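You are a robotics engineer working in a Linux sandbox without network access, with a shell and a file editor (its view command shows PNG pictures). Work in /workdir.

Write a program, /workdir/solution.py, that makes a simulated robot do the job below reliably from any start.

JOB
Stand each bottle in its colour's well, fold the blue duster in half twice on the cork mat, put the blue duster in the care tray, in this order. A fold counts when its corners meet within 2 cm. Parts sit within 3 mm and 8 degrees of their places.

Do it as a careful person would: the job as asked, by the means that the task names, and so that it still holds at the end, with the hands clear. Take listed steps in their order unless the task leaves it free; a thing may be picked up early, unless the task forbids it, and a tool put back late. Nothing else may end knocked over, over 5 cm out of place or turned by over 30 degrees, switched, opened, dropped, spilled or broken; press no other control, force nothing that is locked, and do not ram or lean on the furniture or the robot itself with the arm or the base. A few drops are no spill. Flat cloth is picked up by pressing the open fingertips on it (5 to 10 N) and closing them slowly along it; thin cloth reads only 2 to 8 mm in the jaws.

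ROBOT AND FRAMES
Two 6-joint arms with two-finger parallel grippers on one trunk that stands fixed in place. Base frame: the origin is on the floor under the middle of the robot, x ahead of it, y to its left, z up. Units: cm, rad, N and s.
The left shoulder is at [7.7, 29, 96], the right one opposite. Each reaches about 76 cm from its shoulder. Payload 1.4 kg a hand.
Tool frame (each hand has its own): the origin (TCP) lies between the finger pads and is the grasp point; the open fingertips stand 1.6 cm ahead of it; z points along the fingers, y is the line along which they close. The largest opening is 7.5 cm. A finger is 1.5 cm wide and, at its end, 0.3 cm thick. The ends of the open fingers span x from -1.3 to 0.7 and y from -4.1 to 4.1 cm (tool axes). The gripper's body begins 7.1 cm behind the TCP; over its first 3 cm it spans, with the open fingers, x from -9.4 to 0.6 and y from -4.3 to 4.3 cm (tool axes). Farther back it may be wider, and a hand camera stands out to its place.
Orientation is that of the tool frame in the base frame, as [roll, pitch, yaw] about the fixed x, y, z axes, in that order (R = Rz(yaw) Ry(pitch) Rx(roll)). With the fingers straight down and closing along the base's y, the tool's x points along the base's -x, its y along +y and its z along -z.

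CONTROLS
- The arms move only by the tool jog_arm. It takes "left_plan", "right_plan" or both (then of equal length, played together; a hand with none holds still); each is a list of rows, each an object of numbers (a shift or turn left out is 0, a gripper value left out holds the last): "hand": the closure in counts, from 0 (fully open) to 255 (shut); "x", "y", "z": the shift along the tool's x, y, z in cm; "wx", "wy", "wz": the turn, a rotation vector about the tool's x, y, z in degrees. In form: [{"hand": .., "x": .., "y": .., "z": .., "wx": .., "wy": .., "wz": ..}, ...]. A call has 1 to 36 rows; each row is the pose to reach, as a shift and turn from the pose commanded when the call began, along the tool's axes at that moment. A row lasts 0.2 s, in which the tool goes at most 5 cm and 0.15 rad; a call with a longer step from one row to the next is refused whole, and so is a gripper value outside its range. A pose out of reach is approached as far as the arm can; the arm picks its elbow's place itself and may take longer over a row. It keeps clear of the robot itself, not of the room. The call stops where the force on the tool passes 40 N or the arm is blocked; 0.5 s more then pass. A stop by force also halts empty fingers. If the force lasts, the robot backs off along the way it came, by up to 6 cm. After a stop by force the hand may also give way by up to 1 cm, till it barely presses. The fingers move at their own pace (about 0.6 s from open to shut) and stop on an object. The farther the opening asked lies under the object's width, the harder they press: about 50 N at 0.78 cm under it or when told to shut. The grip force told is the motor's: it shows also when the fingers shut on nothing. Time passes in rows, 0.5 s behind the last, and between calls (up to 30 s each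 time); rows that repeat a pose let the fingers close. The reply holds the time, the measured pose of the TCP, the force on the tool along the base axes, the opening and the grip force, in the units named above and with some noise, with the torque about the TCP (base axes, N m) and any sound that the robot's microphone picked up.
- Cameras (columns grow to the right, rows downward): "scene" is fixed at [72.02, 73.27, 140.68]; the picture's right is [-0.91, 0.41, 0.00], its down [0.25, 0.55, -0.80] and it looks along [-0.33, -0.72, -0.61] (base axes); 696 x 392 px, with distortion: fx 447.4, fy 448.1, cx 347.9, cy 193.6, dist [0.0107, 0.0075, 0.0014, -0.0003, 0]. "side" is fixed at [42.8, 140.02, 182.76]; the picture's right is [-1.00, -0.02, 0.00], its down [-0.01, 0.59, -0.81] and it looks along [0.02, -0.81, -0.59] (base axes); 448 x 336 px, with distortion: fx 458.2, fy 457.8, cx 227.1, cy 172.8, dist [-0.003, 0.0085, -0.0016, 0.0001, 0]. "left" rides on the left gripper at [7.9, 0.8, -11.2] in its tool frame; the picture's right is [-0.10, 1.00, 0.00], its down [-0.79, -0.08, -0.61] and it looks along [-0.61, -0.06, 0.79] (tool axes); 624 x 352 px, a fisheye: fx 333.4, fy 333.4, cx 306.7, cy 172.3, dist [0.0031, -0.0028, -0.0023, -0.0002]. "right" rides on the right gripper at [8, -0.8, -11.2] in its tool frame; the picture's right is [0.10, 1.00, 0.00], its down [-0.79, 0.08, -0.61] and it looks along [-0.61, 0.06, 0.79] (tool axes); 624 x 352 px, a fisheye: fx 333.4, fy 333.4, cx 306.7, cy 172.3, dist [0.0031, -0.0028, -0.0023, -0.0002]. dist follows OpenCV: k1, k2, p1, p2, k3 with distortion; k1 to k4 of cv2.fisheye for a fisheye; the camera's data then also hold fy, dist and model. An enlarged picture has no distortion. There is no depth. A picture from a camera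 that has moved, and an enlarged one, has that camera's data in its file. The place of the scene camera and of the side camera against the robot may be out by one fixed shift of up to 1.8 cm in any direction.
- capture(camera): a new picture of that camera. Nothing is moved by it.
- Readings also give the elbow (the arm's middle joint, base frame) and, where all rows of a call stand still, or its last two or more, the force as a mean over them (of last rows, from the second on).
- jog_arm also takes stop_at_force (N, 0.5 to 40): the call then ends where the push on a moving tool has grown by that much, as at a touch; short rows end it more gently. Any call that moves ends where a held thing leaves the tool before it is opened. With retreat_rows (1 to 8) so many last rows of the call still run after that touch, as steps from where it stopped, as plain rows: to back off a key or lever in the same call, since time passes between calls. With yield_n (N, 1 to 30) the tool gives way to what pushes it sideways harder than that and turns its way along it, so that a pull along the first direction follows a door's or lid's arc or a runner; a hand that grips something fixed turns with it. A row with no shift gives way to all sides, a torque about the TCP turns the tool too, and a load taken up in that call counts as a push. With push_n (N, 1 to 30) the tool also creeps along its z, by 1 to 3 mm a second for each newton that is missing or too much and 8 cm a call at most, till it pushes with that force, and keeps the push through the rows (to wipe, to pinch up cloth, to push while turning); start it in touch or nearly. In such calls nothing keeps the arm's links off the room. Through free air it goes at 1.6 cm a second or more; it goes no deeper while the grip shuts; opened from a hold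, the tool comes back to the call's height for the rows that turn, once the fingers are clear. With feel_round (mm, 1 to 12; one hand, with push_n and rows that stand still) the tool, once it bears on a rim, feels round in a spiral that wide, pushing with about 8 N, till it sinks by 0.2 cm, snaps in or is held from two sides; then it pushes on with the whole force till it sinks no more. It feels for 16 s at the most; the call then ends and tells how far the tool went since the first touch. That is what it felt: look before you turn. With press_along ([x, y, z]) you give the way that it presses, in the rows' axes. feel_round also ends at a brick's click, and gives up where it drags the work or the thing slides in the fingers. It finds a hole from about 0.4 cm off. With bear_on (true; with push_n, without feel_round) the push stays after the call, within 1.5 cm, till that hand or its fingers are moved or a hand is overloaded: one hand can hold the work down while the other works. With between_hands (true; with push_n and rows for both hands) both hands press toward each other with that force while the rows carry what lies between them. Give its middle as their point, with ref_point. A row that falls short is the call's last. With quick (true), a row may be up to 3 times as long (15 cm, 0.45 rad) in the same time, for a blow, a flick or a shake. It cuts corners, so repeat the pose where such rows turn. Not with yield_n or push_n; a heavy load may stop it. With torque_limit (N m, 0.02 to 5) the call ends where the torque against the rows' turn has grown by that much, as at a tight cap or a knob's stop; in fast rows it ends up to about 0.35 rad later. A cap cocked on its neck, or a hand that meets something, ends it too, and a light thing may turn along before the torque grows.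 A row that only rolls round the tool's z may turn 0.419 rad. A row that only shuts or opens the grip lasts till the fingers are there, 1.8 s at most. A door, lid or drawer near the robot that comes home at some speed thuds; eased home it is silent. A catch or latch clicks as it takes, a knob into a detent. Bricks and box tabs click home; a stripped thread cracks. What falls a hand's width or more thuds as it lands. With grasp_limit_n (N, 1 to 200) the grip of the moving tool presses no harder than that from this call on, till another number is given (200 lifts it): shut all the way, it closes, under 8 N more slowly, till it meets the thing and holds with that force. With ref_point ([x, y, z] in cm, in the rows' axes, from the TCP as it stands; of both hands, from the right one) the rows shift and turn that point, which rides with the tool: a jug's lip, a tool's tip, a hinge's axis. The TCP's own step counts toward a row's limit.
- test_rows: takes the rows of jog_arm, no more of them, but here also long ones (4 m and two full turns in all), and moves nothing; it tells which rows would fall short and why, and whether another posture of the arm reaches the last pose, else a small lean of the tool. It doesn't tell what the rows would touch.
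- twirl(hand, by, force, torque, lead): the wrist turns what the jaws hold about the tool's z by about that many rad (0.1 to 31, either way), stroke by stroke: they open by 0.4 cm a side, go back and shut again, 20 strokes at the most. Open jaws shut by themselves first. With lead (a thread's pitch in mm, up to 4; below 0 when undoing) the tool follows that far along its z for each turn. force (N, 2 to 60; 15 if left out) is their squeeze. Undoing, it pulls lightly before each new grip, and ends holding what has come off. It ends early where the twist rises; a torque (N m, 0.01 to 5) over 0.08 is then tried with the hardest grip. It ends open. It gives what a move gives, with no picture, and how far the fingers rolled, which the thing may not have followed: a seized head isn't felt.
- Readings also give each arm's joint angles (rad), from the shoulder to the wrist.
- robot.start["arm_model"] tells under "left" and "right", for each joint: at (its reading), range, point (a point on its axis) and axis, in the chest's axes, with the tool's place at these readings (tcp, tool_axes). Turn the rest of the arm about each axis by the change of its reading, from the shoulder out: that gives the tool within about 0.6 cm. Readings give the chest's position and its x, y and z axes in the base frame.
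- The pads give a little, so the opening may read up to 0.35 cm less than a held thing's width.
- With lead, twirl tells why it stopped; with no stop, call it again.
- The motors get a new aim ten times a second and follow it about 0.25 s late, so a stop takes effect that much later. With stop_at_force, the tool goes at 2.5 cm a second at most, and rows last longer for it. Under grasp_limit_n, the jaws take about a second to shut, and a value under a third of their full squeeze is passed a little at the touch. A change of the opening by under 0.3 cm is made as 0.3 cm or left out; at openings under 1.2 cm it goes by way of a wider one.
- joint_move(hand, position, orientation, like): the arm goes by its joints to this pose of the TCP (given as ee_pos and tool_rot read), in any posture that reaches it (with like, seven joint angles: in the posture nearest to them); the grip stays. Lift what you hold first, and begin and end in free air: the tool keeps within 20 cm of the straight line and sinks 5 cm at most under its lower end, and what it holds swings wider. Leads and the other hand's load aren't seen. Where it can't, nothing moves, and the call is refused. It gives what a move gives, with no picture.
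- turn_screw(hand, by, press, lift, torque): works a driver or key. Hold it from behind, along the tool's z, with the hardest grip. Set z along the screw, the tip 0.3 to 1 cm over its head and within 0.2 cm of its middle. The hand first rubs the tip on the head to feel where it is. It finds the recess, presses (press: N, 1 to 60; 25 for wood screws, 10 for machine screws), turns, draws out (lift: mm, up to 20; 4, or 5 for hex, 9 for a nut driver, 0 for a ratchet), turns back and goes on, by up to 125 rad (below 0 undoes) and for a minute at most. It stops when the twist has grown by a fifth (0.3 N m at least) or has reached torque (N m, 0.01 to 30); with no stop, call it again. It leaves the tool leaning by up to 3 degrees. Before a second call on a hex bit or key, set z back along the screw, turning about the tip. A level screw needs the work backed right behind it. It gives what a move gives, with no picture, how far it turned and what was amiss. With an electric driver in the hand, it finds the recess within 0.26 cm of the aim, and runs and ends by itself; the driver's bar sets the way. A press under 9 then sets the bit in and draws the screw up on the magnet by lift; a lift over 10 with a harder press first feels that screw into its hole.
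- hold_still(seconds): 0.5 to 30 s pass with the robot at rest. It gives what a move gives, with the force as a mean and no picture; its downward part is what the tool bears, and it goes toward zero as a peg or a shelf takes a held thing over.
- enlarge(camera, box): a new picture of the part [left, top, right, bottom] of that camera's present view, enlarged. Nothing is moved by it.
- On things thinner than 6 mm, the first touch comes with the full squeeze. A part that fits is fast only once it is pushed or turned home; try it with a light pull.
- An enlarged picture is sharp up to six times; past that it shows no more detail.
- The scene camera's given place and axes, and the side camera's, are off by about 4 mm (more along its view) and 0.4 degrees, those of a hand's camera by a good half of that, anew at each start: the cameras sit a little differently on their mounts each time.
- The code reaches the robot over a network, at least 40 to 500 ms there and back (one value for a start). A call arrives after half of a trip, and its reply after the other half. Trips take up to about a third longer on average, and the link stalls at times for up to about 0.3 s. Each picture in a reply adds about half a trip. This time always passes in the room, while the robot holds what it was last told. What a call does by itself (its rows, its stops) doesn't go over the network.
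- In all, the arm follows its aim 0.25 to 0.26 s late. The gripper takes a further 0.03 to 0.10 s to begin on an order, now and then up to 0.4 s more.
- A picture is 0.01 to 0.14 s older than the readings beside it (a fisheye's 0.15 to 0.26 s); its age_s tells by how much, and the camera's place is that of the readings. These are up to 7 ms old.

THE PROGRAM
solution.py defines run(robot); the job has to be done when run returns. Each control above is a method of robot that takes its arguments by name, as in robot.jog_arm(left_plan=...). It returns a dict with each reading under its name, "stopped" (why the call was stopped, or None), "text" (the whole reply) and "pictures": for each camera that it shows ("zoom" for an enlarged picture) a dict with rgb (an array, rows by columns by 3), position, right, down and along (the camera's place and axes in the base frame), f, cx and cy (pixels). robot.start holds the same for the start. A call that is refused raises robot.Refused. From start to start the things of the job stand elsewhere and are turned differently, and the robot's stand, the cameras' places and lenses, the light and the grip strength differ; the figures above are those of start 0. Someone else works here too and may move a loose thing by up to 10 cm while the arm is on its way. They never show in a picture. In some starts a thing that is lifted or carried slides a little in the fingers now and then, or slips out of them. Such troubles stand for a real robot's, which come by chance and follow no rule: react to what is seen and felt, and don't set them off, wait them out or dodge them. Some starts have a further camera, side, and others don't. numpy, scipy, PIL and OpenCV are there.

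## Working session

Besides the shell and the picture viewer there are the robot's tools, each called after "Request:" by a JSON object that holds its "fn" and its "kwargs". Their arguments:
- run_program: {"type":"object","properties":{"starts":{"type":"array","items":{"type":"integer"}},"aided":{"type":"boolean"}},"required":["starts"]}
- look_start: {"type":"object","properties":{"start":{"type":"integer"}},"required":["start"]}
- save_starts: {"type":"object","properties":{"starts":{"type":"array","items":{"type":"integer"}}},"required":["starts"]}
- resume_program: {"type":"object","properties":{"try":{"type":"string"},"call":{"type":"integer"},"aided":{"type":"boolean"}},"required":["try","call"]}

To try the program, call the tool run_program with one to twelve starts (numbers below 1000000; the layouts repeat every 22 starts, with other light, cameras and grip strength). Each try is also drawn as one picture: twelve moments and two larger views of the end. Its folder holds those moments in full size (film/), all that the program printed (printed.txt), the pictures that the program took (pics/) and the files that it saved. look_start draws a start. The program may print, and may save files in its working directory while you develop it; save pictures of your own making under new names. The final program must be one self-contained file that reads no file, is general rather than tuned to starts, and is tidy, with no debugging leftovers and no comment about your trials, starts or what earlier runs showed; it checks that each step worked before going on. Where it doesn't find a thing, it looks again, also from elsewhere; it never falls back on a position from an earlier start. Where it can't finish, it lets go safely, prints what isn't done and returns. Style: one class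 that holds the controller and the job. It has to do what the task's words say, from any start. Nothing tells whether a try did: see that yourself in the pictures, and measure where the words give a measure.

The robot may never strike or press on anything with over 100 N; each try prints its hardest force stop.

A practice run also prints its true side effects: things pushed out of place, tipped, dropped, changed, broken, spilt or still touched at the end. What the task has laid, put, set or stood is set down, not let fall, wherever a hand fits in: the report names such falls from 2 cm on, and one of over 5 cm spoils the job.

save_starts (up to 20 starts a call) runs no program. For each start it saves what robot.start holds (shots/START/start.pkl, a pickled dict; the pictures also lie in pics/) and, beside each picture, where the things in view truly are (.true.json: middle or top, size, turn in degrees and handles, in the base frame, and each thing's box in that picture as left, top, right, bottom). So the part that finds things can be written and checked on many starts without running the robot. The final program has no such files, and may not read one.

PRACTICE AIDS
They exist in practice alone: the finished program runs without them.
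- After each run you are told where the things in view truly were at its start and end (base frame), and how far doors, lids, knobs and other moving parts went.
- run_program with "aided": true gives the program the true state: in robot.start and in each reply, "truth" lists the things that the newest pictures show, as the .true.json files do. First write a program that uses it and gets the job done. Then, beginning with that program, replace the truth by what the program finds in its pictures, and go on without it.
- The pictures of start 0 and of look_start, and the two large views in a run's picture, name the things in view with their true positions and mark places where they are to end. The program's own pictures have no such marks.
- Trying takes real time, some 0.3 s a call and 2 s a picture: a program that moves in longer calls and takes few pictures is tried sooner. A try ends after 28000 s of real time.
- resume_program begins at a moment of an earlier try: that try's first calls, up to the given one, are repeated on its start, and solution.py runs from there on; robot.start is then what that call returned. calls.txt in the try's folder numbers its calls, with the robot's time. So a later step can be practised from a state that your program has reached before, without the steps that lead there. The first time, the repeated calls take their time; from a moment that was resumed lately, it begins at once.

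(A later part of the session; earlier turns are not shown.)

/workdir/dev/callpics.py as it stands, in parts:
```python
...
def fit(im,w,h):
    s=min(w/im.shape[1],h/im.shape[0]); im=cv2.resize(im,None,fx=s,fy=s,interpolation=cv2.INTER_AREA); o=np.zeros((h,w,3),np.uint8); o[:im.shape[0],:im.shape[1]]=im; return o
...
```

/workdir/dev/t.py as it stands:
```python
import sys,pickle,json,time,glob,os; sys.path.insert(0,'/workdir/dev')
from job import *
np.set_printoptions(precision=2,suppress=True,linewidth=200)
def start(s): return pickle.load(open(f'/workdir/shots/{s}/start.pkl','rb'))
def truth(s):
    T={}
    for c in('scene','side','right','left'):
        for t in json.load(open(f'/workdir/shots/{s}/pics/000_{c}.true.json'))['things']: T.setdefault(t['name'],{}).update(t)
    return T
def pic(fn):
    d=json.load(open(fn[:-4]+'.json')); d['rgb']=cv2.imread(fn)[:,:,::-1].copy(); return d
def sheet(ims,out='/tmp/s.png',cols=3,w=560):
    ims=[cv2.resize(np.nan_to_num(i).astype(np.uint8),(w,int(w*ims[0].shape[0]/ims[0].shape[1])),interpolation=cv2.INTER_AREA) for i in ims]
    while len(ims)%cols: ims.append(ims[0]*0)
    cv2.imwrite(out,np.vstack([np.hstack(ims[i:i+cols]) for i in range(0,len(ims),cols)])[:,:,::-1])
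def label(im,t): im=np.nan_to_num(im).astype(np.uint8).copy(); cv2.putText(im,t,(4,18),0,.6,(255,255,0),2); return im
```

```bash
cd /workdir; cat src/50_duster.py; cat dev/harness.py
```

```text
    # ------------------------------------------------------------ seeing the duster

    def duster_votes(self, view, grid):
        """For cells on the mat's plane: 1 where a view shows the duster, -1 where it shows none."""
        rgb = np.nan_to_num(sample(view.rgb, project(view, at_height(grid, self.mat[2] + 0.1))))
        warm, light = warmth(rgb), rgb.sum(-1)
        inside = MAT_SIDE / 2 - abs((grid - self.mat[:2]) @ turn(UP * self.mat_yaw)[:2, :2]).max(-1)
        bare = np.where(inside > 0.3, warm > 0.06, (warm > -0.07) & (light > 220) & (light < 560))
        return (warm < -0.08).astype(np.float32) - bare

    def look_at_duster(self, hands=("left",)):
        """Map the duster from the fixed cameras and these hands' cameras."""
        grid = plane_grid(self.duster_place, 34, MAP_STEP)
        around = at_height(rectangle(self.duster_place, 0, 50), self.mat[2])
        views = [self.look_closer(name, around) for name in self.fixed]
        views += [self.look(hand) for hand in hands]
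        votes = np.array([self.duster_votes(view, grid) for view in views])
        mask = ndimage.binary_opening((votes.max(0) > 0) & (votes.min(0) >= 0), iterations=2)
        parts, count = ndimage.label(mask)
        if count == 0:
            return None
        mask = ndimage.binary_fill_holes(parts == 1 + np.bincount(parts[mask])[1:].argmax())
        return make_map(grid, mask, ~votes.any(0), views)

    def overlook(self, hand, point):
        """A pose from which a hand's camera sees the place past its own fingers."""
        base = self.arms[hand].base[:2]
        place = base + unit(point - base) * np.clip(norm(point - base) - 19, 20, 42)
        place[1] = min(place[1], -8) if hand == "right" else max(place[1], 12)
        return self.reachable(hand, at_height(place, self.mat[2] + 29), 0.2)

    def survey_duster(self, keeper=None):
        """Stand back and map the duster; look from elsewhere too where a part is hidden.

        The `keeper` is a hand that goes on holding it."""
        free = [hand for hand in HANDS if hand != keeper]
        for attempt, hands in enumerate((free[:1], free[:1], free)):
            place = self.work_place() + [6, DUSTER_SIDE / 2] if keeper else self.duster_place
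            self.travel({hand: self.overlook(hand, place) if hand in hands
                         else self.lookout(hand, 0.1) for hand in free}, FULL_OPENING)
            duster = self.look_at_duster(hands)
            if duster is not None:
                self.duster_place = duster.middle
                if keeper or duster.hidden < 3 or attempt == 2:
                    return duster
        raise Unfinished("the duster was not found")

    def shift_seen(self, hand, duster, point, sight):
        """How far a hand's camera sees the duster's outline, within `sight` of a point, off the
        map's; or None if the duster isn't there any more."""
        view, flat, reach = self.look(hand), box_of(duster).filled > 0.95, 6
        missing = (self.duster_votes(view, duster.grid)[duster.mask] < 0).mean()
        votes = self.duster_votes(view, plane_grid(point, sight, MAP_STEP))
        depth = duster.depth_at(plane_grid(point, sight + reach * MAP_STEP, MAP_STEP))
        match = cv2.matchTemplate(np.sign(depth).astype(np.float32), votes, cv2.TM_CCORR)
        depth = depth[reach:-reach, reach:-reach]
        misfit = (abs(votes).sum() - match) / 2 / (abs(votes[abs(depth) < 0.5]).sum() + 1)
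        shifts = -plane_grid(np.zeros(2), reach * MAP_STEP, MAP_STEP)
        best = (misfit + 0.04 * norm(shifts) ** 2).argmin()
        self.note("seen", hand, shifts.reshape(-1, 2)[best], misfit.flat[best], misfit[reach, reach], missing)
        if flat and missing > 0.08:
            return None
        if misfit.flat[best] < 0.45:
            return shifts.reshape(-1, 2)[best]
        return np.zeros(2) if (votes[depth > 0] < 0).mean() < 0.2 and misfit.flat[best] < 3 - 2 * flat else None

    # ------------------------------------------------------------ pinching the duster

    def on_mat(self, place, height=0.0):
        return at_height(place, self.mat[2] + height)

    def rim_seen(self, view, starts, way):
        """How far from some points on the duster a view shows its rim along a way, or NaN."""
        steps = np.arange(0, 14, 0.1)
        votes = self.duster_votes(view, starts[:, None] + steps[:, None] * way)
        rims = [steps[last] for line in votes for last in [np.cumsum(line - 0.01).argmax()]
                if line[last] > 0 and line[last:last + 12].sum() < 0]
        return np.mean(rims) if rims else np.nan

    def pinch_stances(self, spots, holding=()):
        """The stances in which hands pinch at their spots, or None if there are none. A hand
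        that is `holding` the duster keeps its fingertips in place and leans to make room."""
        places = [{hand: self.tip(hand) for hand in holding} for _ in range(2 + bool(holding))]
        wishes = {hand: self.stance(hand) for hand in holding}
        for hand, spot in spots.items():
            outward = self.outward(hand, spot.anchor)
            facing = 0.6 * outward + wrap(bearing(spot.inward) + np.pi / 2 - 0.6 * outward, np.pi)
            widest = spot.anchor - spot.inward * spot.slide * max(spot.width, spot.end) / 2
            places[0][hand] = self.on_mat(widest + (spot.end > 0) * direction(outward), 3.0 if spot.end else 1.5)
            places[1][hand] = self.on_mat(spot.anchor + 0.5 * direction(outward), -0.5)
            for place in places[2:]:
                place[hand] = places[0][hand] + 4 * UP
            wishes[hand] = upright(facing if spot.facing is None else spot.facing)
        stances, lack = self.stances_for(places, wishes, level=spots)
        self.note("stances", {h: np.degrees(v).round() for h, v in stances.items()}, lack, *[np.degrees(wishes[h][2]) for h in spots])
        fit = all(norm(stances[hand][:2]) < 1.05 and abs(stances[hand][2] - wishes[hand][2]) < 0.85
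                  for hand in spots)
        return stances if fit and lack < 0.9 else None

    def hover(self, places, height, stances):
        """Poses that hold hands' fingertips over places on the mat."""
        return {hand: self.tip_pose(self.on_mat(place, height), stances[hand])
                for hand, place in places.items()}

    def press(self, hand, spot):
        """Bear on the duster and shut the fingers; in a scoop, the outer one does the sliding
        and is kept lower by the thickness of the layers.

        The wrist is turned against the give that the push causes in it."""
        (position, axes), tip, arm = self.pose(hand), self.tip(hand), self.arms[hand]
        wrist = forward(arm, inverse(arm, position, axes)[0])[2][3]
        hinge = at_height(across(direction(self.outward(hand, wrist))), 0)
        spin = -WRIST_GIVE * spot.push * (np.cross(tip - wrist, UP) @ hinge) * hinge
        swing, down = np.cross(spin, position - wrist), (self.mat[2] - 0.8 - tip[2]) * UP
        closing = at_height(unit(axes[:2, 1]) * np.sign(axes[:2, 1] @ spot.inward), 0)

        def row(sunk, braced, opening):
            tilt = turn(np.cross(closing, UP) * np.arcsin(spot.step / max(opening, 2.2)) * min(2 * sunk, 1))
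            still = tip + closing * spot.slide * spot.width / 2 + max(spot.step, 0) * UP
            moved = still - tilt @ (tip - position + closing * spot.slide * opening / 2) - position
            return make_row((moved + down * sunk + swing * braced) @ axes,
                            turn_vector(turn(spin * braced) @ tilt) @ axes, opening)

        rows = [row(sunk, braced, spot.width)
                for sunk, braced in ((0.25, 0), (0.5, 0), (0.75, 0.1), (1, 0.5), *[(1, 1)] * 4)]
        rows += [row(1, 1, opening)
                 for opening in np.linspace(spot.width, spot.end, int(abs(spot.width - spot.end) / 0.55) + 1)[1:]]
        self.jog({hand: rows}, push_n=spot.push, press_along=(-UP @ axes).tolist(), grasp_limit_n=200)
        if not spot.end:
            self.set_fingers([hand], 0)
        return swing, spin

    def ease_up(self, braces, height):
        """Take back the push and the wrists' turn of a pinch, and lift by about this height."""
        plans = {}
        for hand, (swing, spin) in braces.items():
            axes = self.pose(hand)[1]
            plans[hand] = [make_row(part * ((height + 2) * UP - swing) @ axes, -part * spin @ axes)
                           for part in (0.33, 0.67, 1)]
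        self.jog(plans)

    def pinch(self, spots, stances, duster, lift=2.5):
        """Pinch the duster at a spot for each hand and lift it a little. Tells whether all hold it."""
        for hand in stances.keys() - spots.keys():
            if norm(stances[hand] - self.stance(hand)) > 0.05:
                self.move({hand: [self.tip_pose(self.tip(hand), stances[hand])]})
        places = {}
        for hand, spot in spots.items():
            closing = unit(stance_axes(stances[hand])[:2, 1])
            places[hand] = spot.anchor - closing * np.sign(closing @ spot.inward) * spot.slide * spot.width / 2
        above = self.stances_for([{hand: self.on_mat(places[hand], 7) for hand in spots}], stances, stances)[0]
        self.travel(self.hover(places, 7, above), max(spot.width for spot in spots.values()))
        for hand, spot in spots.items():
            shift = self.shift_seen(hand, duster, places[hand], spot.sight)
            if shift is None or norm(self.tip(hand)[:2] - places[hand]) > 4:
                return False
            places[hand] += shift
        for height in (2.0, 0.9):
            self.move({hand: [pose] for hand, pose in self.hover(places, height, stances).items()}, speed=2.5)
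        if any(norm(self.tip(hand) - self.on_mat(places[hand])) > 3.5 for hand in spots):
            return False
        braces = {}
        for hand, spot in spots.items():
            self.note("tip off", hand, self.tip(hand) - self.on_mat(places[hand]), self.stance(hand))
            braces[hand] = self.press(hand, spot)
            self.note("pressed", hand, self.tip(hand) - self.on_mat(spot.anchor))
        self.ease_up(braces, lift)
        self.note("lifted", *[self.opening(hand) for hand in spots], *[self.tip(h) - self.on_mat(p.anchor) for h, p in spots.items()])
        return self.holds_duster(*spots)

    def try_pinch(self, spots, duster, lift=2.5, holding=()):
        stances = self.pinch_stances(spots, holding)
        self.planned(duster, spots)
        return stances is not None and self.pinch(spots, stances, duster, lift)

    def holds_duster(self, *hands):
        return all(0.06 < self.opening(hand) < 2.5 for hand in hands)

    def sweep(self, lanes, way, path, wishes, speed=2.5):
        """Lead fingertips side by side along a way, through distances from their lanes' starts
        and heights over the mat."""
        return self.lead({hand: [self.on_mat(start + distance * way, height) for distance, height in path]
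                          for hand, start in lanes.items()}, wishes, speed)

    def release(self, wipes, opening=2.5):
        """Open hands, stroke the tips that they held flat by these shifts, and lift them clear."""
        stances = {hand: self.stance(hand) for hand in wipes}
        self.set_fingers(wipes, opening)
        self.lead({hand: [self.tip(hand) + at_height(wipe, 0), self.tip(hand) + at_height(1.2 * wipe, 6)]
                   for hand, wipe in wipes.items()}, stances, speed=2.5)

    def let_go(self, hands):
        """Set down what these hands may hold of the duster, open them and lift them clear."""
        holders = [hand for hand in hands if self.holds_duster(hand)]
        self.sweep({hand: self.tip(hand)[:2] for hand in holders}, AHEAD, [(0, 1.5)], None)
        if low := [hand for hand in hands if self.tip(hand)[2] < self.mat[2] + 5]:
            self.release({hand: 2 * AHEAD * (hand in holders) for hand in low}, 4.5)

import sys,pickle,time,traceback,os; sys.path.insert(0,'/workdir/dev')
from job import *
np.set_printoptions(precision=2,suppress=True,linewidth=200)
def fmt(v):
    if isinstance(v,(float,np.floating)): return f'{v:.2f}'
    if isinstance(v,dict): return '{'+', '.join(f'{k}: {fmt(x)}' for k,x in v.items())+'}'
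    if isinstance(v,(tuple,list)): return '('+', '.join(fmt(x) for x in v)+')'
    return str(v)
class Spy:
    def __init__(s,robot,n=0):
        s.r=robot; s.start=robot.start; s.Refused=robot.Refused; s.n=n; s.truth={}; s.f=open('log.txt','w'); s.t=0; s.see(robot.start); s.calls=[('start',{},{k:v for k,v in robot.start.items() if k!='pictures'})]
    def see(s,rep):
        for t in rep.get('truth') or []: s.truth[t['name']]=dict(s.truth.get(t['name'],{}),**t,n=s.n)
    def __getattr__(s,name):
        def call(**k):
            s.n+=1
            rep=getattr(s.r,name)(**k); s.see(rep); s.t=rep.get('t',s.t)
            s.calls.append((name,k,{a:b for a,b in rep.items() if a!='pictures'}))
            if name in('capture','enlarge'): s.f.write(f"  #{s.n} {name} {k['camera']}\n")
            else:
                hs=[h for h in HANDS if h+'_plan' in k or k.get('hand')==h] or HANDS
                o={a:b for a,b in k.items() if not a.endswith('_plan') and a!='press_along'}
                s.f.write(f"  #{s.n} t{rep.get('t')} {name} n={len(k.get(hs[0]+'_plan',[]))} {o or ''} "+' | '.join(f"{h[0]} {rep[h+'_ee_pos']} F{rep[h+'_contact_force']} w{rep[h+'_gripper_width']}" for h in hs)+(f" STOP {rep['stopped']}" if rep.get('stopped') else '')+''.join(' SHORT '+l[:5]+l[l.find('(row'):][:110] for l in rep['text'].split('\n') if 'out of reach' in l)+''.join(' LEANT '+l[:150] for l in rep['text'].split('\n') if 'leant' in l)+''.join(' SND '+l for l in rep['text'].split('\n') if 'sound' in l.lower() or 'hear' in l.lower())+'\n')
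            s.f.flush(); return rep
        return call
class Dev(CareKitJob):
    def note(s,*v):
        s.robot.f.write(' '.join(fmt(x) for x in v)+'\n'); s.robot.f.flush()
    def T(s,name,key='centre'):
        return np.array(s.robot.truth[name][key],float)+s.off
    def get_bearings(s):
        super().get_bearings()
        s.off=s.mat-np.array(s.robot.truth['cork mat']['top']) if 'cork mat' in s.robot.truth else np.zeros(3)
    def corners(s,say=True):
        t=s.robot.truth['blue duster']; k=np.array(t['own_corners'])+s.off
        if say: s.note('TRUE corners',(k-s.mat).round(1).tolist(),'open',t.get('lies_open'),'top',t.get('top_z'),'sides',norm(k-np.roll(k,-1,0)).round(1),'n',t['n'])
        return k
    def look_at_duster(s,*a,**k):
        m=super().look_at_duster(*a,**k)
        if m is not None and 'blue duster' in s.robot.truth:
            s.note('MAP',s.robot.n,'area',m.area,'hidden',m.hidden); s.dump_map(m,s.corners())
        elif m is not None: s.note('MAP',s.robot.n,'area',m.area,'hidden',m.hidden); s.dump_map(m,None)
        return m
    def dump_map(s,m,k):
        tops=[np.nan_to_num(sample(v.rgb,project(v,at_height(plane_grid(m.grid[170,170],34,.1),s.mat[2]+.1)))).clip(0,255).astype(np.uint8) for v in m.views]
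        s.last_map=f'map{s.robot.n:03d}.pkl'
        pickle.dump(dict(mask=np.packbits(m.mask),unseen=np.packbits(m.mask),shape=m.mask.shape,mat=np.r_[m.grid[170,170],s.mat[2]],corners=k,cams=[(v.name,v.position) for v in m.views],tops=[cv2.imencode('.jpg',t,[1,95])[1] for t in tops],truth=s.robot.truth.get('blue duster')),open(f'map{s.robot.n:03d}.pkl','wb'))
    def planned(s,m,spots):
        d=pickle.load(open(s.last_map,'rb')); d['spots']={**d.get('spots',{}),**{h:dict(vars(p),place=p.anchor-p.inward*p.width/2) for h,p in spots.items()}}; pickle.dump(d,open(s.last_map,'wb'))
    def grips(s,tag,hands):
        if 'blue duster' not in s.robot.truth: return
        k=s.corners(False)
        s.note(tag,*[f"{h} w{s.opening(h)} corner{norm(k-s.tip(h)).argmin()} d{norm(k-s.tip(h)).min():.1f}" for h in hands])
    def pinch(s,spots,*a,**k):
        ok=super().pinch(spots,*a,**k); s.note('PINCH',ok,*[f'{h} w{s.opening(h)}' for h in spots]); return ok
    def snap(s,name='scene',hands=HANDS,drop=36):
        p=np.array([s.tip(h) for h in hands]); s.look_closer(name,np.r_[p+[0,5,5],p+[0,-5,5],p+[0,5,-drop],p+[0,-5,-drop]])
    def hang(s,*a):
        r=super().hang(*a); s.grips('HUNG span %.1f'%r,a[0]); return r
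    def stage(s,name,cam='scene',at=None,size=MAT_SIDE):
        at=s.tray.bed if name in('in3','done3') else at
        s.look_closer(cam,at_height(rectangle(s.mat if at is None else at,0,size),s.mat[2]))
        s.note('STAGE',name,s.robot.n,*[(s.tip(h)-s.mat).round(1) for h in HANDS])
        if 'blue duster' in s.robot.truth: s.spread4(name)
    def peek(s,h,p):
        s.views[h].tool=s.reading(h); s.look_closer(h,at_height(rectangle(p-2,0,11),s.mat[2])); s.note('STAGE peek',s.robot.n)
    def short(s,box,shares,short,tag):
        if 'blue duster' not in s.robot.truth: return
        k=s.corners(False); c=box.at(*shares); j=norm(k[:,:2]-c).argmin(); o=k[(j+2)%4]; sg=np.array(shares)*2-1
        d=(c-k[j,:2])@np.array([box.ahead,box.left]).T*sg
        s.note('CURL','NF'[shares[0]]+'RL'[shares[1]],f'c{j}',tag,'seen',short,'true',d.round(1),'z',k[j,2]-s.mat[2],'diag',norm((k[j]-o)[:2]))
    def spread4(s,tag):
        k=s.corners(False); iu=np.triu_indices(4,1); d=norm(k[:,None,:2]-k[None,:,:2]); d3=norm(k[:,None]-k[None])
        s.note('EXP',tag,(k-s.mat).round(1).tolist(),'d',np.sort(d[iu]).round(1),'3D',np.sort(d3[iu]).round(1)[[1,5]])
    def save(s,tag=''):
        d={k:v for k,v in s.__dict__.items() if k!='robot' and not callable(v)}
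        d=pickle.loads(pickle.dumps(d))
        for v in list(d['views'].values()): v.rgb=v.rgb.astype(np.float16)
        for l in d['edges_seen'].values():
            for v,e in l:
                if not any(v is w for w in d['views'].values()): v.rgb=None
        d['state']={k:v for k,v in d['state'].items() if k!='pictures'}
        pickle.dump((d,s.robot.n,s.robot.truth),open(f'ck{s.robot.n}{tag}.pkl','wb')); s.note('CHECKPOINT',s.robot.n,tag)
def restore(cls,fn,robot=None):
    d,n,truth=pickle.load(open(fn,'rb')); j=cls.__new__(cls); j.__dict__.update(d)
    for v in j.views.values(): v.rgb=v.rgb.astype(np.float32)
    if not hasattr(j,'nudges'): j.nudges=dict.fromkeys(HANDS,0.)
    if not hasattr(j,'mounts'): j.mounts={h:(j.views[h].given[0]-j.views[h].tool[0])@j.views[h].tool[1] for h in HANDS}
    if robot is not None: j.robot=Spy(robot,n); j.robot.truth={**truth,**j.robot.truth}; j.state=robot.start if 'left_ee_pos' in robot.start else j.state
    else: j.robot=SimpleNamespace(truth=truth,f=sys.stdout,n=n)
    return j
def guarded(job,f):
    t=time.time()
    try: f(); job.note('END ok',job.robot.t,time.time()-t)
    except Exception: job.note(traceback.format_exc()); print(traceback.format_exc()[-70:])
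    pickle.dump(job.robot.calls,open('calls.pkl','wb'))

def resume(cls,robot,table):
    st=int(os.getcwd().split('start')[-1].split('_')[0]); return restore(cls,'/workdir/runs/'+table[st],robot)

def start_no(): return int(os.getcwd().split('start')[-1].split('_')[0])

def pop():
    q=open('/workdir/queue.txt').read().strip().split('\n'); open('/workdir/queue.txt','w').write('\n'.join(q[1:])+'\n'); return eval(q[0])

def close(j,h,tag,size=5):
    p=j.tip(h); ax=j.pose(h)[1]; j.views[h].tool=j.reading(h)
    pic=j.robot.enlarge(camera=h,box=[200,90,420,214]) if h=='left' else j.robot.enlarge(camera=h,box=[196,90,416,214])
    k=j.corners(False); d=k-p; near=np.argsort(norm(d)); near=[i for i in near if norm(d[i])<7]
    u=unit(ax[:2,1]); j.note('STAGE',tag,'w',j.opening(h),'tip',(p-j.mat).round(1),*[f'c{i} y{d[i,:2]@u:.1f} x{d[i,:2]@across(u):.1f} z{k[i,2]-j.mat[2]:.1f}' for i in sorted(near)])
```

```bash
cd /workdir/dev; cat ex.py | head -50; python3 ex.py 094_start221,094_start222,094_start223,094_start227,094_start228,094_start231 4 nipped2,hung2,laid2,peek > /dev/null 2>&1; ls -la /tmp/s.png
```

```text
from t import *
import re
from callpics import fit
ims=[]
for r in sys.argv[1].split(','):
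    d=glob.glob(f'/workdir/runs/{r}*')[0]; print('==',d[-11:]); L=open(d+'/log.txt').read().split('\n')
    fs=[f for f in sorted(glob.glob(d+'/pics/*.png'),key=lambda f:int(os.path.basename(f).split('_')[0])) if not os.path.basename(f).startswith('000')]
    pics=[i for i,l in enumerate(L) if re.match(r'  #\d+ (enlarge|capture)',l)]; fs=fs[-len(pics):]
    for i,l in enumerate(L):
        if re.match(r'VARIANT|GRIP|HUNG|EXP|PINCH|pressed|stances|Trace|\w*Error',l): print(l.strip()[:170])
        elif 'STOP' in l or 'SHORT' in l: print(l.split()[0],l[max(l.find('STOP'),l.find('SHORT')):][:110].strip())
        if l.startswith('STAGE') and (len(sys.argv)<4 or l.split()[1] in sys.argv[3].split(',')): ims.append((d.split('/')[-1][:3]+' '+l.split()[1],fs[pics.index(max(p for p in pics if p<i))]))
cols=int(sys.argv[2]); w=1400//cols; asp=float(os.environ.get("A",.62))
sheet([label(fit(np.clip(pic(f)['rgb']*1.3,0,255).astype(np.uint8),w,int(w*asp)),t) for t,f in ims],cols=cols,w=w)
-rw-r--r-- 1 agent agent 6005404 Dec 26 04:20 /tmp/s.png
```

```bash
cd /workdir/dev; cat t.py | head -60; cat > ex2.py <<'E'
from t import *
import re
from callpics import fit
# first occurrence of each stage per run
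ims=[]; want=sys.argv[3].split(',')
for r in sys.argv[1].split(','):
    d=glob.glob(f'/workdir/runs/{r}*')[0]; L=open(d+'/log.txt').read().split('\n')
    fs=[f for f in sorted(glob.glob(d+'/pics/*.png'),key=lambda f:int(os.path.basename(f).split('_')[0])) if not os.path.basename(f).startswith('000')]
    pics=[i for i,l in enumerate(L) if re.match(r'  #\d+ (enlarge|capture)',l)]; fs=fs[-len(pics):]
    for wn in want:
        c=[i for i,l in enumerate(L) if l.startswith('STAGE') and l.split()[1]==wn]
        if c:
            i=c[-1] if wn=='nipped2' else c[0]
            ims.append((d.split('start')[-1]+' '+wn,fs[pics.index(max(p for p in pics if p<i))]))
cols=int(sys.argv[2]); w=1400//cols; asp=float(os.environ.get("A",.62))
sheet([label(fit(np.clip(pic(f)['rgb']*1.5,0,255).astype(np.uint8),w,int(w*asp)),t) for t,f in ims],cols=cols,w=w)
E
A=.68 python3 ex2.py 094_start221,094_start222,094_start223,094_start227,094_start228,094_start231 4 nipped2,hung2,survey2,peek
```

```text
import sys,pickle,json,time,glob,os; sys.path.insert(0,'/workdir/dev')
from job import *
np.set_printoptions(precision=2,suppress=True,linewidth=200)
def start(s): return pickle.load(open(f'/workdir/shots/{s}/start.pkl','rb'))
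def truth(s):
    T={}
    for c in('scene','side','right','left'):
        for t in json.load(open(f'/workdir/shots/{s}/pics/000_{c}.true.json'))['things']: T.setdefault(t['name'],{}).update(t)
    return T
def pic(fn):
    d=json.load(open(fn[:-4]+'.json')); d['rgb']=cv2.imread(fn)[:,:,::-1].copy(); return d
def sheet(ims,out='/tmp/s.png',cols=3,w=560):
    ims=[cv2.resize(np.nan_to_num(i).astype(np.uint8),(w,int(w*ims[0].shape[0]/ims[0].shape[1])),interpolation=cv2.INTER_AREA) for i in ims]
    while len(ims)%cols: ims.append(ims[0]*0)
    cv2.imwrite(out,np.vstack([np.hstack(ims[i:i+cols]) for i in range(0,len(ims),cols)])[:,:,::-1])
def label(im,t): im=np.nan_to_num(im).astype(np.uint8).copy(); cv2.putText(im,t,(4,18),0,.6,(255,255,0),2); return im
```

View /tmp/s.png

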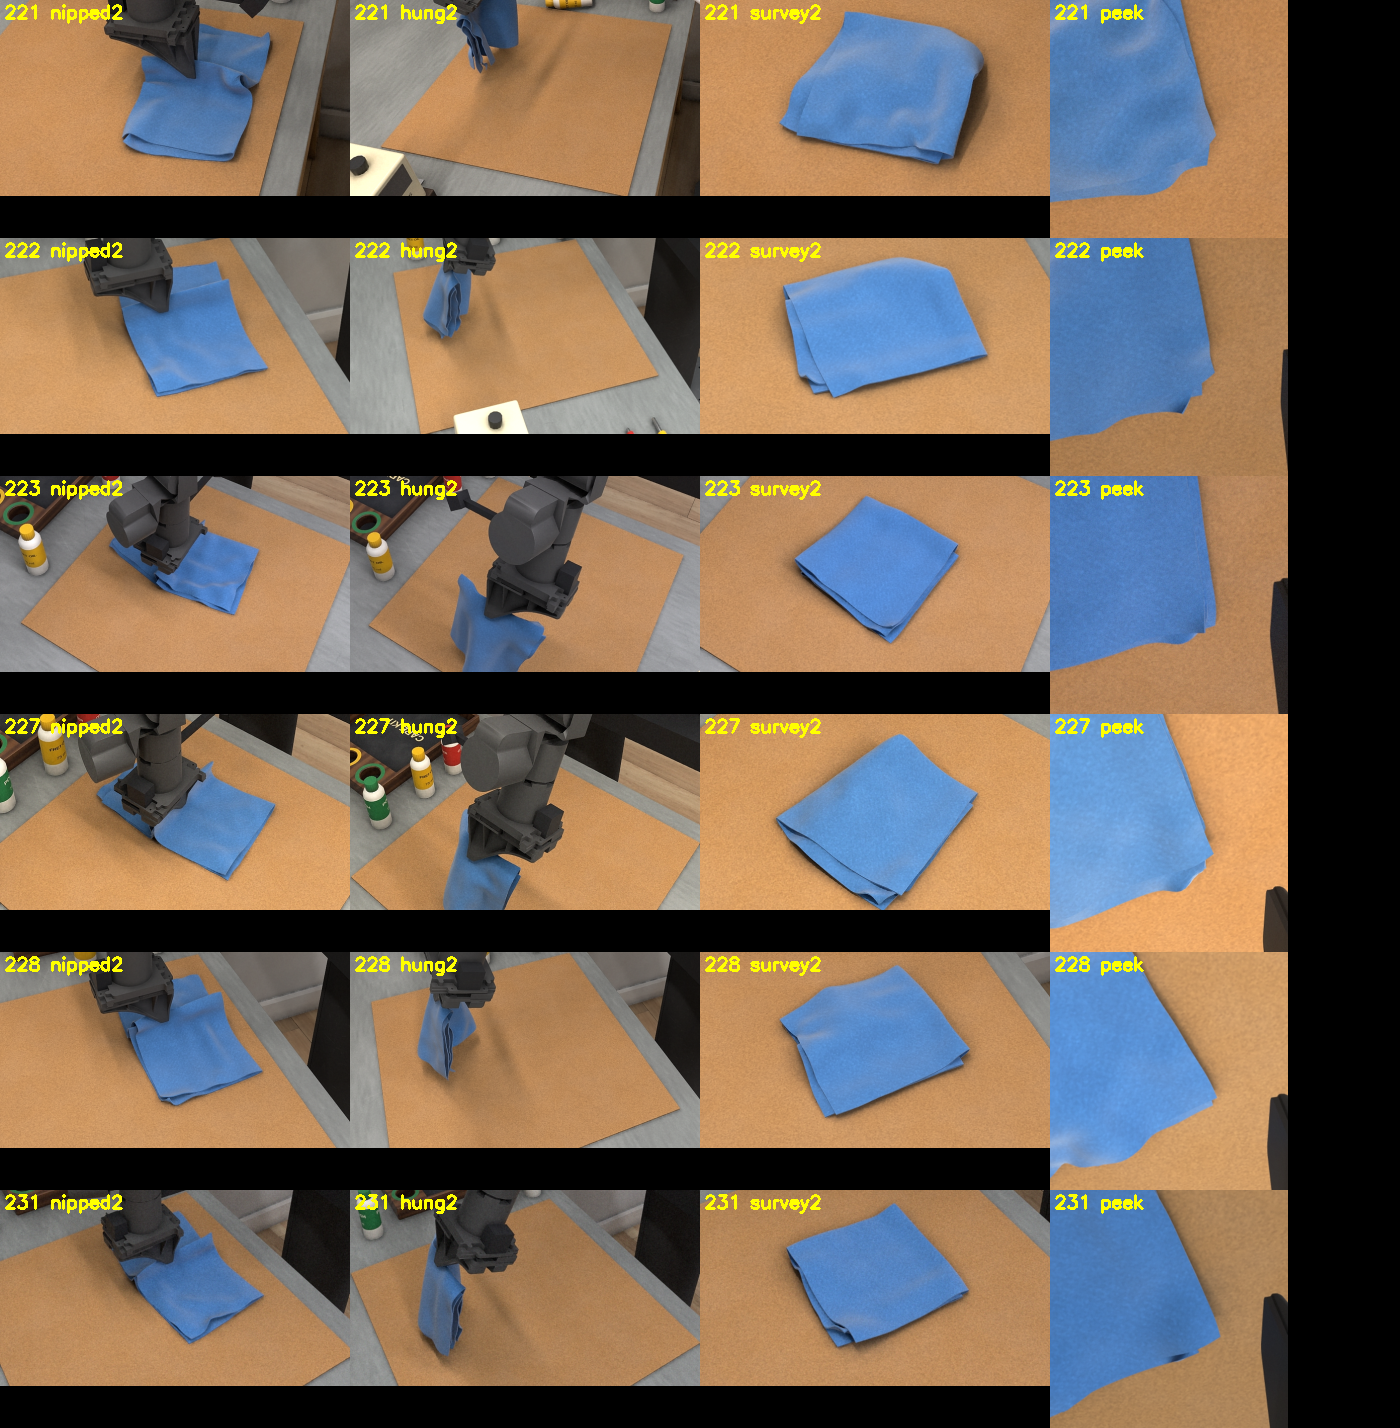

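```bash
cd /workdir; for d in runs/094_start{221,222,223,227,228,231} runs/093_start{198,204,206,208}; do echo "== $d $(grep VARIANT $d/log.txt | cut -c1-90)"; grep -E "EXP (survey1|nipped2|hung2|laid2)|PINCH nip" $d/log.txt | awk '/laid2/{print; exit} {print}' | sed 's/ d \[.*//' | cut -c1-150; done
```

```text
== runs/094_start221 VARIANT {walk: ((5, 1.20), (9, 1.50), (7, 1.10)), lift1: 1.50}
EXP survey1 ((-1.60, 9.40, 0.70), (-1.40, -19.60, 0.70), (-1.90, -19.80, 0.80), (-1.90, 8.40, 0.60))
PINCH nip left 0.31 [-10.74  -4.56   1.12] [ 0. -0.  0.]
EXP nipped2 ((-4.30, 8.10, 0.90), (-4.20, -17.30, 0.40), (-4.30, -18.20, 0.60), (-4.20, 7.60, 0.70))
PINCH nip left 0.27 [-6.98 -4.5   1.14] [0. 0. 0.]
EXP nipped2 ((-3.70, 6.60, 0.90), (-3.60, -16.10, 0.30), (-4.00, -17.60, 0.60), (-3.90, 6.70, 0.60))
PINCH nip left 0.34 [-9.07 -4.74  0.83] [0. 0. 0.]
EXP nipped2 ((-3.40, 5.80, 0.20), (-3.40, -14.90, 0.50), (-3.80, -16.80, 0.40), (-3.80, 6.60, 0.60))
EXP hung2 ((9.20, 3.90, 4.60), (11.30, 5.90, 5.10), (11.30, 4.80, 3.00), (10.10, 4.40, 3.80))
EXP laid2 ((1.30, 6.60, 0.40), (1.00, 7.50, 0.60), (3.00, 6.60, 0.70), (1.70, 5.40, 0.20))
== runs/094_start222 VARIANT {walk: ((4.50, 1.30), (7.80, 1.60)), lift2: 2.20}
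EXP survey1 ((0.30, 9.50, 0.10), (0.30, 9.20, 0.40), (0.40, -19.50, 0.60), (0.00, -19.80, 0.60))
PINCH nip left 0.30 [-9.23 -4.63  1.09] [ 0. -0.  0.]
EXP nipped2 ((-1.80, 7.80, 0.10), (-2.00, 7.20, 0.40), (-2.60, -17.10, 0.20), (-3.20, -18.10, 0.80))
PINCH nip left 0.33 [-5.97 -4.65  1.37] [ 0. -0.  0.]
EXP nipped2 ((-1.60, 6.90, 0.10), (-1.70, 6.50, 0.40), (-2.30, -15.90, 0.20), (-3.00, -17.00, 0.80))
EXP hung2 ((12.70, 3.90, 2.50), (11.50, 3.50, 3.30), (13.40, 4.70, 3.80), (14.40, 3.40, 2.20))
EXP laid2 ((3.90, 6.10, 0.20), (2.90, 6.00, 0.10), (2.40, 7.00, 0.10), (4.10, 4.80, 1.20))
== runs/094_start223 VARIANT {}
EXP survey1 ((4.50, 9.90, 0.40), (4.60, 9.50, 0.40), (4.30, -19.30, 1.50), (4.70, -19.10, 0.10))
PINCH nip left 0.35 [-3.45 -4.71  0.96] [0. 0. 0.]
EXP nipped2 ((2.40, 8.00, 0.30), (2.40, 7.10, 0.30), (1.30, -17.00, 1.30), (1.60, -17.50, 0.10))
EXP hung2 ((16.90, 4.80, 2.30), (15.40, 4.90, 3.30), (19.40, 5.10, 3.80), (18.40, 4.80, 2.60))
EXP laid2 ((9.70, 7.10, 0.10), (8.30, 7.30, 0.10), (8.50, 6.50, 1.70), (9.30, 6.40, 0.30))
== runs/094_start227 VARIANT {walk: ((5, 1.20), (9, 1.50), (7, 1.10)), lift1: 1.50}
EXP survey1 ((1.90, 10.00, 0.10), (2.00, 10.20, 0.70), (2.70, -19.20, 0.80), (2.20, -19.50, 0.10))
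PINCH nip left 0.40 [-6.57 -4.61  1.1 ] [ 0.   -0.    2.54]
EXP nipped2 ((0.00, 8.60, 0.10), (-0.10, 8.60, 0.80), (0.30, -16.90, 0.70), (-0.30, -18.40, 0.10))
PINCH nip left 0.33 [-2.6  -4.51  1.58] [-0.    0.    2.54]
EXP nipped2 ((0.20, 7.90, 0.10), (0.20, 7.50, 0.80), (1.00, -16.00, 0.60), (0.20, -17.70, 0.20))
PINCH nip left 0.35 [-4.85 -4.73  0.94] [ 0.   -0.    2.54]
EXP nipped2 ((0.30, 7.50, 0.10), (0.30, 6.90, 0.90), (1.40, -14.60, 0.50), (0.70, -16.40, 0.20))
EXP hung2 ((13.60, 4.70, 3.00), (12.30, 4.30, 4.10), (14.60, 5.40, 5.30), (15.20, 4.80, 3.20))
EXP laid2 ((5.80, 7.40, 0.10), (3.10, 6.50, 0.10), (4.00, 8.00, 1.00), (5.70, 6.80, 0.50))
== runs/094_start228 VARIANT {walk: ((4.50, 1.30), (7.80, 1.60)), lift2: 2.20}
EXP survey1 ((-2.10, -19.80, 0.10), (-2.20, -20.10, 0.20), (-1.70, 8.80, 1.80), (-2.80, 8.60, 0.90))
PINCH nip left 0.32 [-11.51  -4.48   1.16] [ 0. -0.  0.]
EXP nipped2 ((-4.40, -17.00, 0.10), (-4.60, -16.80, 0.30), (-4.00, 6.70, 1.30), (-4.80, 6.90, 1.00))
PINCH nip left 0.32 [-8.31 -4.51  1.41] [0. 0. 0.]
EXP nipped2 ((-4.00, -16.30, 0.10), (-4.30, -16.10, 0.30), (-3.90, 6.40, 1.30), (-4.70, 6.50, 1.00))
EXP hung2 ((10.90, 4.70, 2.30), (11.10, 5.10, 3.30), (9.60, 4.40, 3.50), (10.50, 3.20, 3.20))
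EXP laid2 ((2.50, 6.60, 0.10), (1.60, 7.10, 0.70), (1.30, 5.20, 0.10), (1.40, 4.40, 0.10))
== runs/094_start231 VARIANT {walk: ((4.50, 1.30), (7.80, 1.60)), lift2: 2.20}
EXP survey1 ((-0.20, 9.40, 0.10), (-0.40, 9.50, 0.90), (-0.40, -18.90, 1.80), (-0.90, -19.00, 1.20))
PINCH nip left 0.35 [-9.72 -4.74  1.72] [0. 0. 0.]
EXP nipped2 ((-2.30, 8.90, 0.10), (-2.70, 8.80, 0.80), (-2.30, -17.60, 1.60), (-2.90, -17.50, 1.50))
PINCH nip left 0.30 [-6.75 -4.55  1.36] [ 0. -0.  0.]
EXP nipped2 ((-2.30, 8.20, 0.10), (-2.70, 8.00, 0.80), (-2.00, -16.70, 1.60), (-2.60, -16.80, 1.50))
EXP hung2 ((12.30, 3.70, 1.50), (11.20, 3.30, 2.10), (13.60, 5.40, 2.90), (13.90, 4.20, 1.80))
EXP laid2 ((5.40, 5.90, 0.30), (4.60, 5.80, 0.10), (4.10, 7.30, 1.50), (4.50, 5.80, 1.70))
== runs/093_start198 VARIANT {lean2: 0.90}
EXP survey1 ((-1.80, 10.00, 0.10), (-1.90, 9.70, 1.20), (-1.00, -19.60, 0.90), (-1.70, -19.10, 0.80))
PINCH nip left 0.33 [-10.39  -4.56   1.02] [ 0. -0.  0.]
PINCH nip left 0.26 [-6.37 -4.63  1.36] [0. 0. 0.]
PINCH nip left 0.36 [-2.82 -4.85  1.38] [ 0. -0.  0.]
PINCH nip left 0.40 [-8.34 -4.62  1.01] [0. 0. 0.]
EXP hung2 ((10.70, 4.70, 3.50), (9.30, 4.30, 5.00), (10.90, 5.10, 5.40), (11.80, 4.50, 3.90))
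EXP laid2 ((3.30, 7.90, 0.80), (1.10, 6.00, 0.10), (1.80, 8.50, 1.40), (3.40, 7.20, 1.60))
== runs/093_start204 VARIANT {lean2: 0.90, even: ((10, 2.50), (6, 3), (0, 2.30))}
EXP survey1 ((4.60, 10.30, 0.10), (4.80, 10.30, 0.50), (5.50, -19.10, 0.20), (5.20, -18.60, 0.10))
PINCH nip left 0.32 [-3.95 -4.36  1.19] [ 0. -0.  0.]
PINCH nip left 0.34 [-0.24 -4.21  0.99] [0. 0. 0.]
PINCH nip left 0.42 [ 3.48 -4.34  1.43] [ 4.3  -0.    0.05]
PINCH nip left 0.34 [-2.17 -4.41  0.96] [0. 0. 0.]
EXP hung2 ((18.50, 5.10, 3.50), (17.10, 3.90, 4.00), (18.10, 5.50, 4.40), (18.80, 4.90, 3.70))
EXP laid2 ((9.50, 7.40, 0.20), (9.10, 6.70, 0.10), (9.10, 8.50, 0.20), (9.60, 7.60, 0.40))
== runs/093_start206 VARIANT {lean2: 0.90}
EXP survey1 ((-2.00, -20.10, 0.10), (-2.20, -20.50, 0.20), (-0.90, 8.70, 1.80), (-2.30, 8.10, 0.90))
PINCH nip left 0.36 [-10.83  -4.96   0.92] [ 0.    0.   -1.91]
PINCH nip left 0.29 [-6.77 -5.28  1.36] [ 0.    0.   -1.91]
PINCH nip left 0.38 [-3.12 -5.38  1.38] [ 1.08 -0.04 -1.89]
EXP survey1 ((-4.40, -17.00, 0.10), (-4.80, -17.20, 0.20), (-3.30, 6.40, 1.40), (-3.90, 6.00, 0.90))
EXP survey1 ((-1.40, -19.70, 0.10), (-1.30, -18.30, 0.30), (-4.00, 11.20, 0.50), (-1.90, 9.10, 1.00))
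PINCH nip left 0.29 [-10.78  -3.78   1.12] [ 0. -0.  0.]
PINCH nip left 0.31 [-6.65 -3.9   1.62] [0. 0. 0.]
PINCH nip left 0.36 [-3.08 -3.97  1.31] [ 0. -0.  0.]
PINCH nip left 0.34 [-8.57 -4.05  1.05] [0. 0. 0.]
EXP hung2 ((12.20, 5.20, 2.10), (12.90, 4.70, 3.60), (10.90, 4.60, 3.30), (11.50, 4.00, 2.70))
EXP laid2 ((4.00, 7.10, 0.40), (2.60, 6.70, 0.80), (2.20, 7.10, 0.10), (3.80, 6.50, 0.10))
== runs/093_start208 VARIANT {lean2: 0.90, even: ((10, 2.50), (6, 3), (0, 2.30))}
EXP survey1 ((9.60, -19.80, 0.10), (9.80, -19.90, 0.20), (10.00, 9.70, 0.70), (9.70, 9.60, 0.50))
PINCH nip left 0.33 [ 0.38 -4.82  0.99] [0. 0. 0.]
PINCH nip left 0.33 [ 4.41 -4.95  1.29] [0. 0. 0.]
PINCH nip left 0.49 [ 7.77 -4.91  0.93] [ 0.67 -0.    0.01]
PINCH nip left 0.40 [ 2.34 -5.04  0.91] [ 0. -0.  0.]
EXP hung2 ((20.50, 5.20, 3.40), (21.80, 4.90, 4.10), (18.60, 6.40, 3.50), (19.30, 6.30, 3.50))
EXP laid2 ((10.80, 6.70, 0.70), (10.40, 6.20, 0.80), (9.90, 8.70, 0.40), (10.30, 7.90, 0.10))
```

```bash
cd /workdir; sed -n '/def nip/,/def take_middle\|def stow/p' bak/src_091/60_fold.py; for d in runs/091_start* runs/090_start* runs/089_start*; do if grep -q "PINCH nip\|hung2" $d/log.txt; then echo "== $d $(grep VARIANT $d/log.txt | cut -c1-90)"; grep -E "EXP (survey1|nipped2|pinched2|hung2|laid2|survey2)|PINCH nip|RIMS" $d/log.txt | awk '/survey2/{print; exit} {print}' | sed 's/ d \[.*//' | cut -c1-150; fi; done
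```

```text
    def nip(self, hand, place, height, stance):
        """Straddle a standing ridge from above and shut the fingers on it."""
        poses = [self.tip_pose(self.on_mat(place, level), stance) for level in (4, height + 1, height)]
        self.move({hand: poses[:2]}, 2.0)
        self.settle({hand: poses[2]}, 0.2)
        self.jog({hand: [make_row(opening=opening) for opening in (4, 3, 2, 1, 0)]})
        self.set_fingers([hand], 0)
        self.note("PINCH nip", hand, self.opening(hand), self.tip(hand) - self.mat)
        return self.opening(hand) > TWO_LAYERS

    def raise_ridge(self, duster, box):
        """Take the halved duster at both ends of a ridge across its middle. Returns the hands'
        stances, or None.

        Only at the first crease does a pinch take both layers. The ridge that it leaves is pinched
        again, farther and farther along, as far as the free edges."""
        v, facing, start = self.v, bearing(box.ahead), box.at(0, 0.5)
        if not self.pinch_middle({"left": ridge(start + 0.4 * box.ahead, box.ahead, v["width2"])}, duster, 1.5):
            return None
        start += box.left * ((self.tip("left")[:2] - start) @ box.left)
        for distance, height in v["walk"]:
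            place = start + distance * box.ahead
            stance = self.stances_for([{"left": self.on_mat(place, height)}], {"left": upright(facing)},
                                      {"left": self.stance("left")}, ["left"])[0]["left"]
            self.set_fingers(["left"], 5.0)
            self.shift("left", 1.5 * UP)
            self.nip("left", place, height, stance)
            self.shift("left", v["lift2"] * UP)
        view, rest = self.look("left"), box.size[0] - distance
        seen = self.rim_seen(view, place + np.outer([-8, -6, 6, 8], box.left) - box.ahead, box.ahead) - 1
        self.note("RIMS", seen - rest, *[self.rim_seen(view, (place + 6 * way)[None], way) for way in (box.left, -box.left)])
        self.stage("walked2", at=duster.middle, size=32)
        rim = place + (rest + np.clip(np.nan_to_num(seen - rest, nan=-1.5), -3, 1)) * box.ahead
        places = {"left": rim - v["insets"][0] * box.ahead, "right": rim - (box.size[0] - v["insets"][1]) * box.ahead}
        above = {"left": self.on_mat(places["left"], 1.5), "right": self.on_mat(places["right"] - 3 * box.ahead, 5)}
        stances, lack = self.stances_for([{hand: self.on_mat(places[hand], 1.5) for hand in HANDS}, above],
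                                         dict.fromkeys(HANDS, upright(facing)), level=HANDS)
        self.note("stances", {h: np.degrees(v).round() for h, v in stances.items()}, lack)
        self.set_fingers(["left"], 5.0)
        self.shift("left", 1.0 * UP)
        if not self.nip("left", places["left"], v["heights"][0], stances["left"]):
            return None
        self.travel({"right": self.tip_pose(above["right"], stances["right"])}, 5.0)
        return stances if self.nip("right", places["right"], v["heights"][1], stances["right"]) else None

    def fold_strip(self, duster, box):
        """Fold the halved duster in the same way, and lay it down toward the tray. Tells whether
        it came to that."""
        v = self.v
        if not (stances := self.raise_ridge(duster, box)):
            return False
        self.stage("pinched2", at=duster.middle, size=26)
        span = norm((self.tip("left") - self.tip("right"))[:2]) + v["taut"]
        way, near = box.left, self.tip("right")[:2] - v["back2"] * box.left
        lanes = {"left": near + span * box.ahead, "right": near}
        self.sweep(lanes, way, [(v["back2"], 8), (14, 17.5)], stances, 3)
        self.stage("hung2", at=near + [6, 15], size=30)
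        self.sweep(lanes, way, [(12.5, 14), (8, 8), (3, 4), (0, v["end2"])],
                   {hand: stance + np.r_[v["roll2"] * way, 0] for hand, stance in stances.items()}, 3)
        self.stage("laid2", at=near + [6, 8], size=22)
        held = self.holds_duster(*HANDS)
        self.release(dict.fromkeys(HANDS, -v["wipe2"] * way), 3.0)
        self.duster_place = near + span / 2 * box.ahead + (HALF_SIDE / 2 - 1) * way
        self.lead({"right": [self.tip("right") + at_height(-8 * box.ahead - 6 * way, 4)]}, {"right": self.stance("right")})
        return held

    def stow(self, duster, box):
== runs/091_start154 VARIANT {lean1: 0.85}
EXP survey1 ((1.70, -15.40, 0.10), (3.90, -13.80, 0.10), (-8.10, 13.00, 0.20), (-10.70, 11.50, 0.10))
PINCH nip left 0.35 [-10.55  -4.11   1.  ]
PINCH nip left 0.35 [-6.89 -2.39  1.36]
RIMS -2.10 4.80 8.10
PINCH nip left 0.47 [-5.27 -1.75  1.49]
PINCH nip right 0.30 [-15.17  -6.72   1.3 ]
EXP pinched2 ((-1.50, -14.60, 0.10), (0.70, -12.00, 0.10), (-7.30, 7.30, 0.20), (-11.00, 6.70, 0.10))
EXP hung2 ((-8.10, 1.00, 2.70), (-5.00, -0.10, 4.80), (-6.50, 3.60, 7.30), (-7.80, 0.20, 5.90))
EXP laid2 ((-4.80, -0.20, 1.60), (-1.90, -4.40, 0.10), (-3.50, -1.70, 2.50), (-5.30, -2.80, 0.20))
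EXP survey2 ((-4.90, -0.20, 1.60), (-1.90, -4.40, 0.10), (-3.40, -1.60, 2.40), (-5.40, -2.80, 0.20))
== runs/091_start157 VARIANT {lean1: 0.55, width2: 5.50}
EXP survey1 ((-4.20, 13.20, 0.70), (-4.40, 12.50, 0.40), (8.30, -13.50, 0.10), (7.90, -12.90, 0.60))
PINCH nip left 0.34 [-5.98 -4.29  1.15]
PINCH nip left 0.33 [-2.53 -2.59  1.29]
RIMS -1.62 6.00 6.10
PINCH nip left 0.40 [-0.67 -1.7   1.46]
PINCH nip right 0.34 [-10.4   -6.65   1.31]
EXP pinched2 ((-4.20, 9.60, 0.70), (-4.40, 9.40, 0.40), (4.70, -12.40, 0.10), (4.20, -11.90, 0.60))
EXP hung2 ((-0.90, 2.90, 4.60), (-1.20, 1.50, 4.10), (-0.70, 0.20, 4.20), (-0.60, -0.40, 5.20))
EXP laid2 ((0.50, -0.20, 0.70), (0.70, -1.30, 0.50), (0.50, -1.90, 0.30), (1.20, -3.10, 0.50))
EXP survey2 ((0.60, -0.40, 0.90), (0.70, -1.30, 0.60), (0.50, -1.90, 0.30), (1.20, -3.10, 0.50))
== runs/091_start158 VARIANT {lean1: 0.85, roll2: 0.70}
EXP survey1 ((0.40, -15.70, 0.10), (-8.80, 11.60, 0.10), (-8.70, 12.90, 0.10), (1.80, -13.60, 1.60))
PINCH nip left 0.31 [-10.96  -4.3    0.9 ]
PINCH nip left 0.27 [-7.47 -2.74  1.27]
RIMS -1.42 6.00 6.40
PINCH nip left 0.26 [-5.66 -1.9   1.44]
EXP survey1 ((-2.60, -14.10, 0.10), (-9.80, 9.50, 0.30), (-9.00, 9.40, 0.20), (-1.50, -12.00, 1.70))
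== runs/091_start161 VARIANT {lean1: 0.55, width2: 5.50, roll2: 0.70}
EXP survey1 ((-3.90, 13.20, 0.30), (-3.70, 12.40, 1.10), (8.70, -13.60, 1.20), (7.50, -13.70, 0.10))
PINCH nip left 0.30 [-6.05 -4.28  0.92]
PINCH nip left 0.25 [-2.67 -2.45  1.19]
RIMS -0.58 7.70 7.60
PINCH nip left 0.30 [ 0.64 -0.92  1.58]
PINCH nip right 0.00 [-10.05  -7.26   0.3 ]
EXP survey1 ((-3.70, 12.90, 0.30), (-3.90, 12.20, 1.10), (8.00, -10.90, 1.30), (7.80, -11.30, 0.10))
== runs/090_start133 VARIANT {} 01:39:55
EXP survey1 ((-11.20, 12.50, 0.10), (2.90, -12.40, 0.60), (4.00, -14.30, 0.20), (-10.20, 11.50, 0.10))
PINCH nip left 0.32 [-10.93  -4.74   1.1 ]
PINCH nip left 0.32 [-7.45 -2.92  1.22]
RIMS [12.6 13. ] 13.95 [8.9] [6.8]
PINCH nip left 0.38 [-5.5  -2.13  1.2 ]
PINCH nip right 0.35 [-14.73  -6.68   1.42]
EXP pinched2 ((-11.10, 10.00, 0.40), (-1.50, -10.10, 0.30), (-2.10, -13.10, 0.20), (-11.70, 9.60, 0.10))
EXP hung2 ((-6.00, 2.60, 3.50), (-4.50, -0.10, 8.70), (-6.60, -0.90, 5.00), (-6.20, -0.20, 2.80))
EXP laid2 ((-4.70, 0.70, 1.40), (-1.20, -6.10, 0.30), (-5.00, -2.90, 0.10), (-5.80, -0.30, 0.10))
EXP survey2 ((-4.70, 0.70, 1.40), (-1.20, -6.00, 0.20), (-5.00, -2.90, 0.10), (-5.80, -0.30, 0.10))
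```

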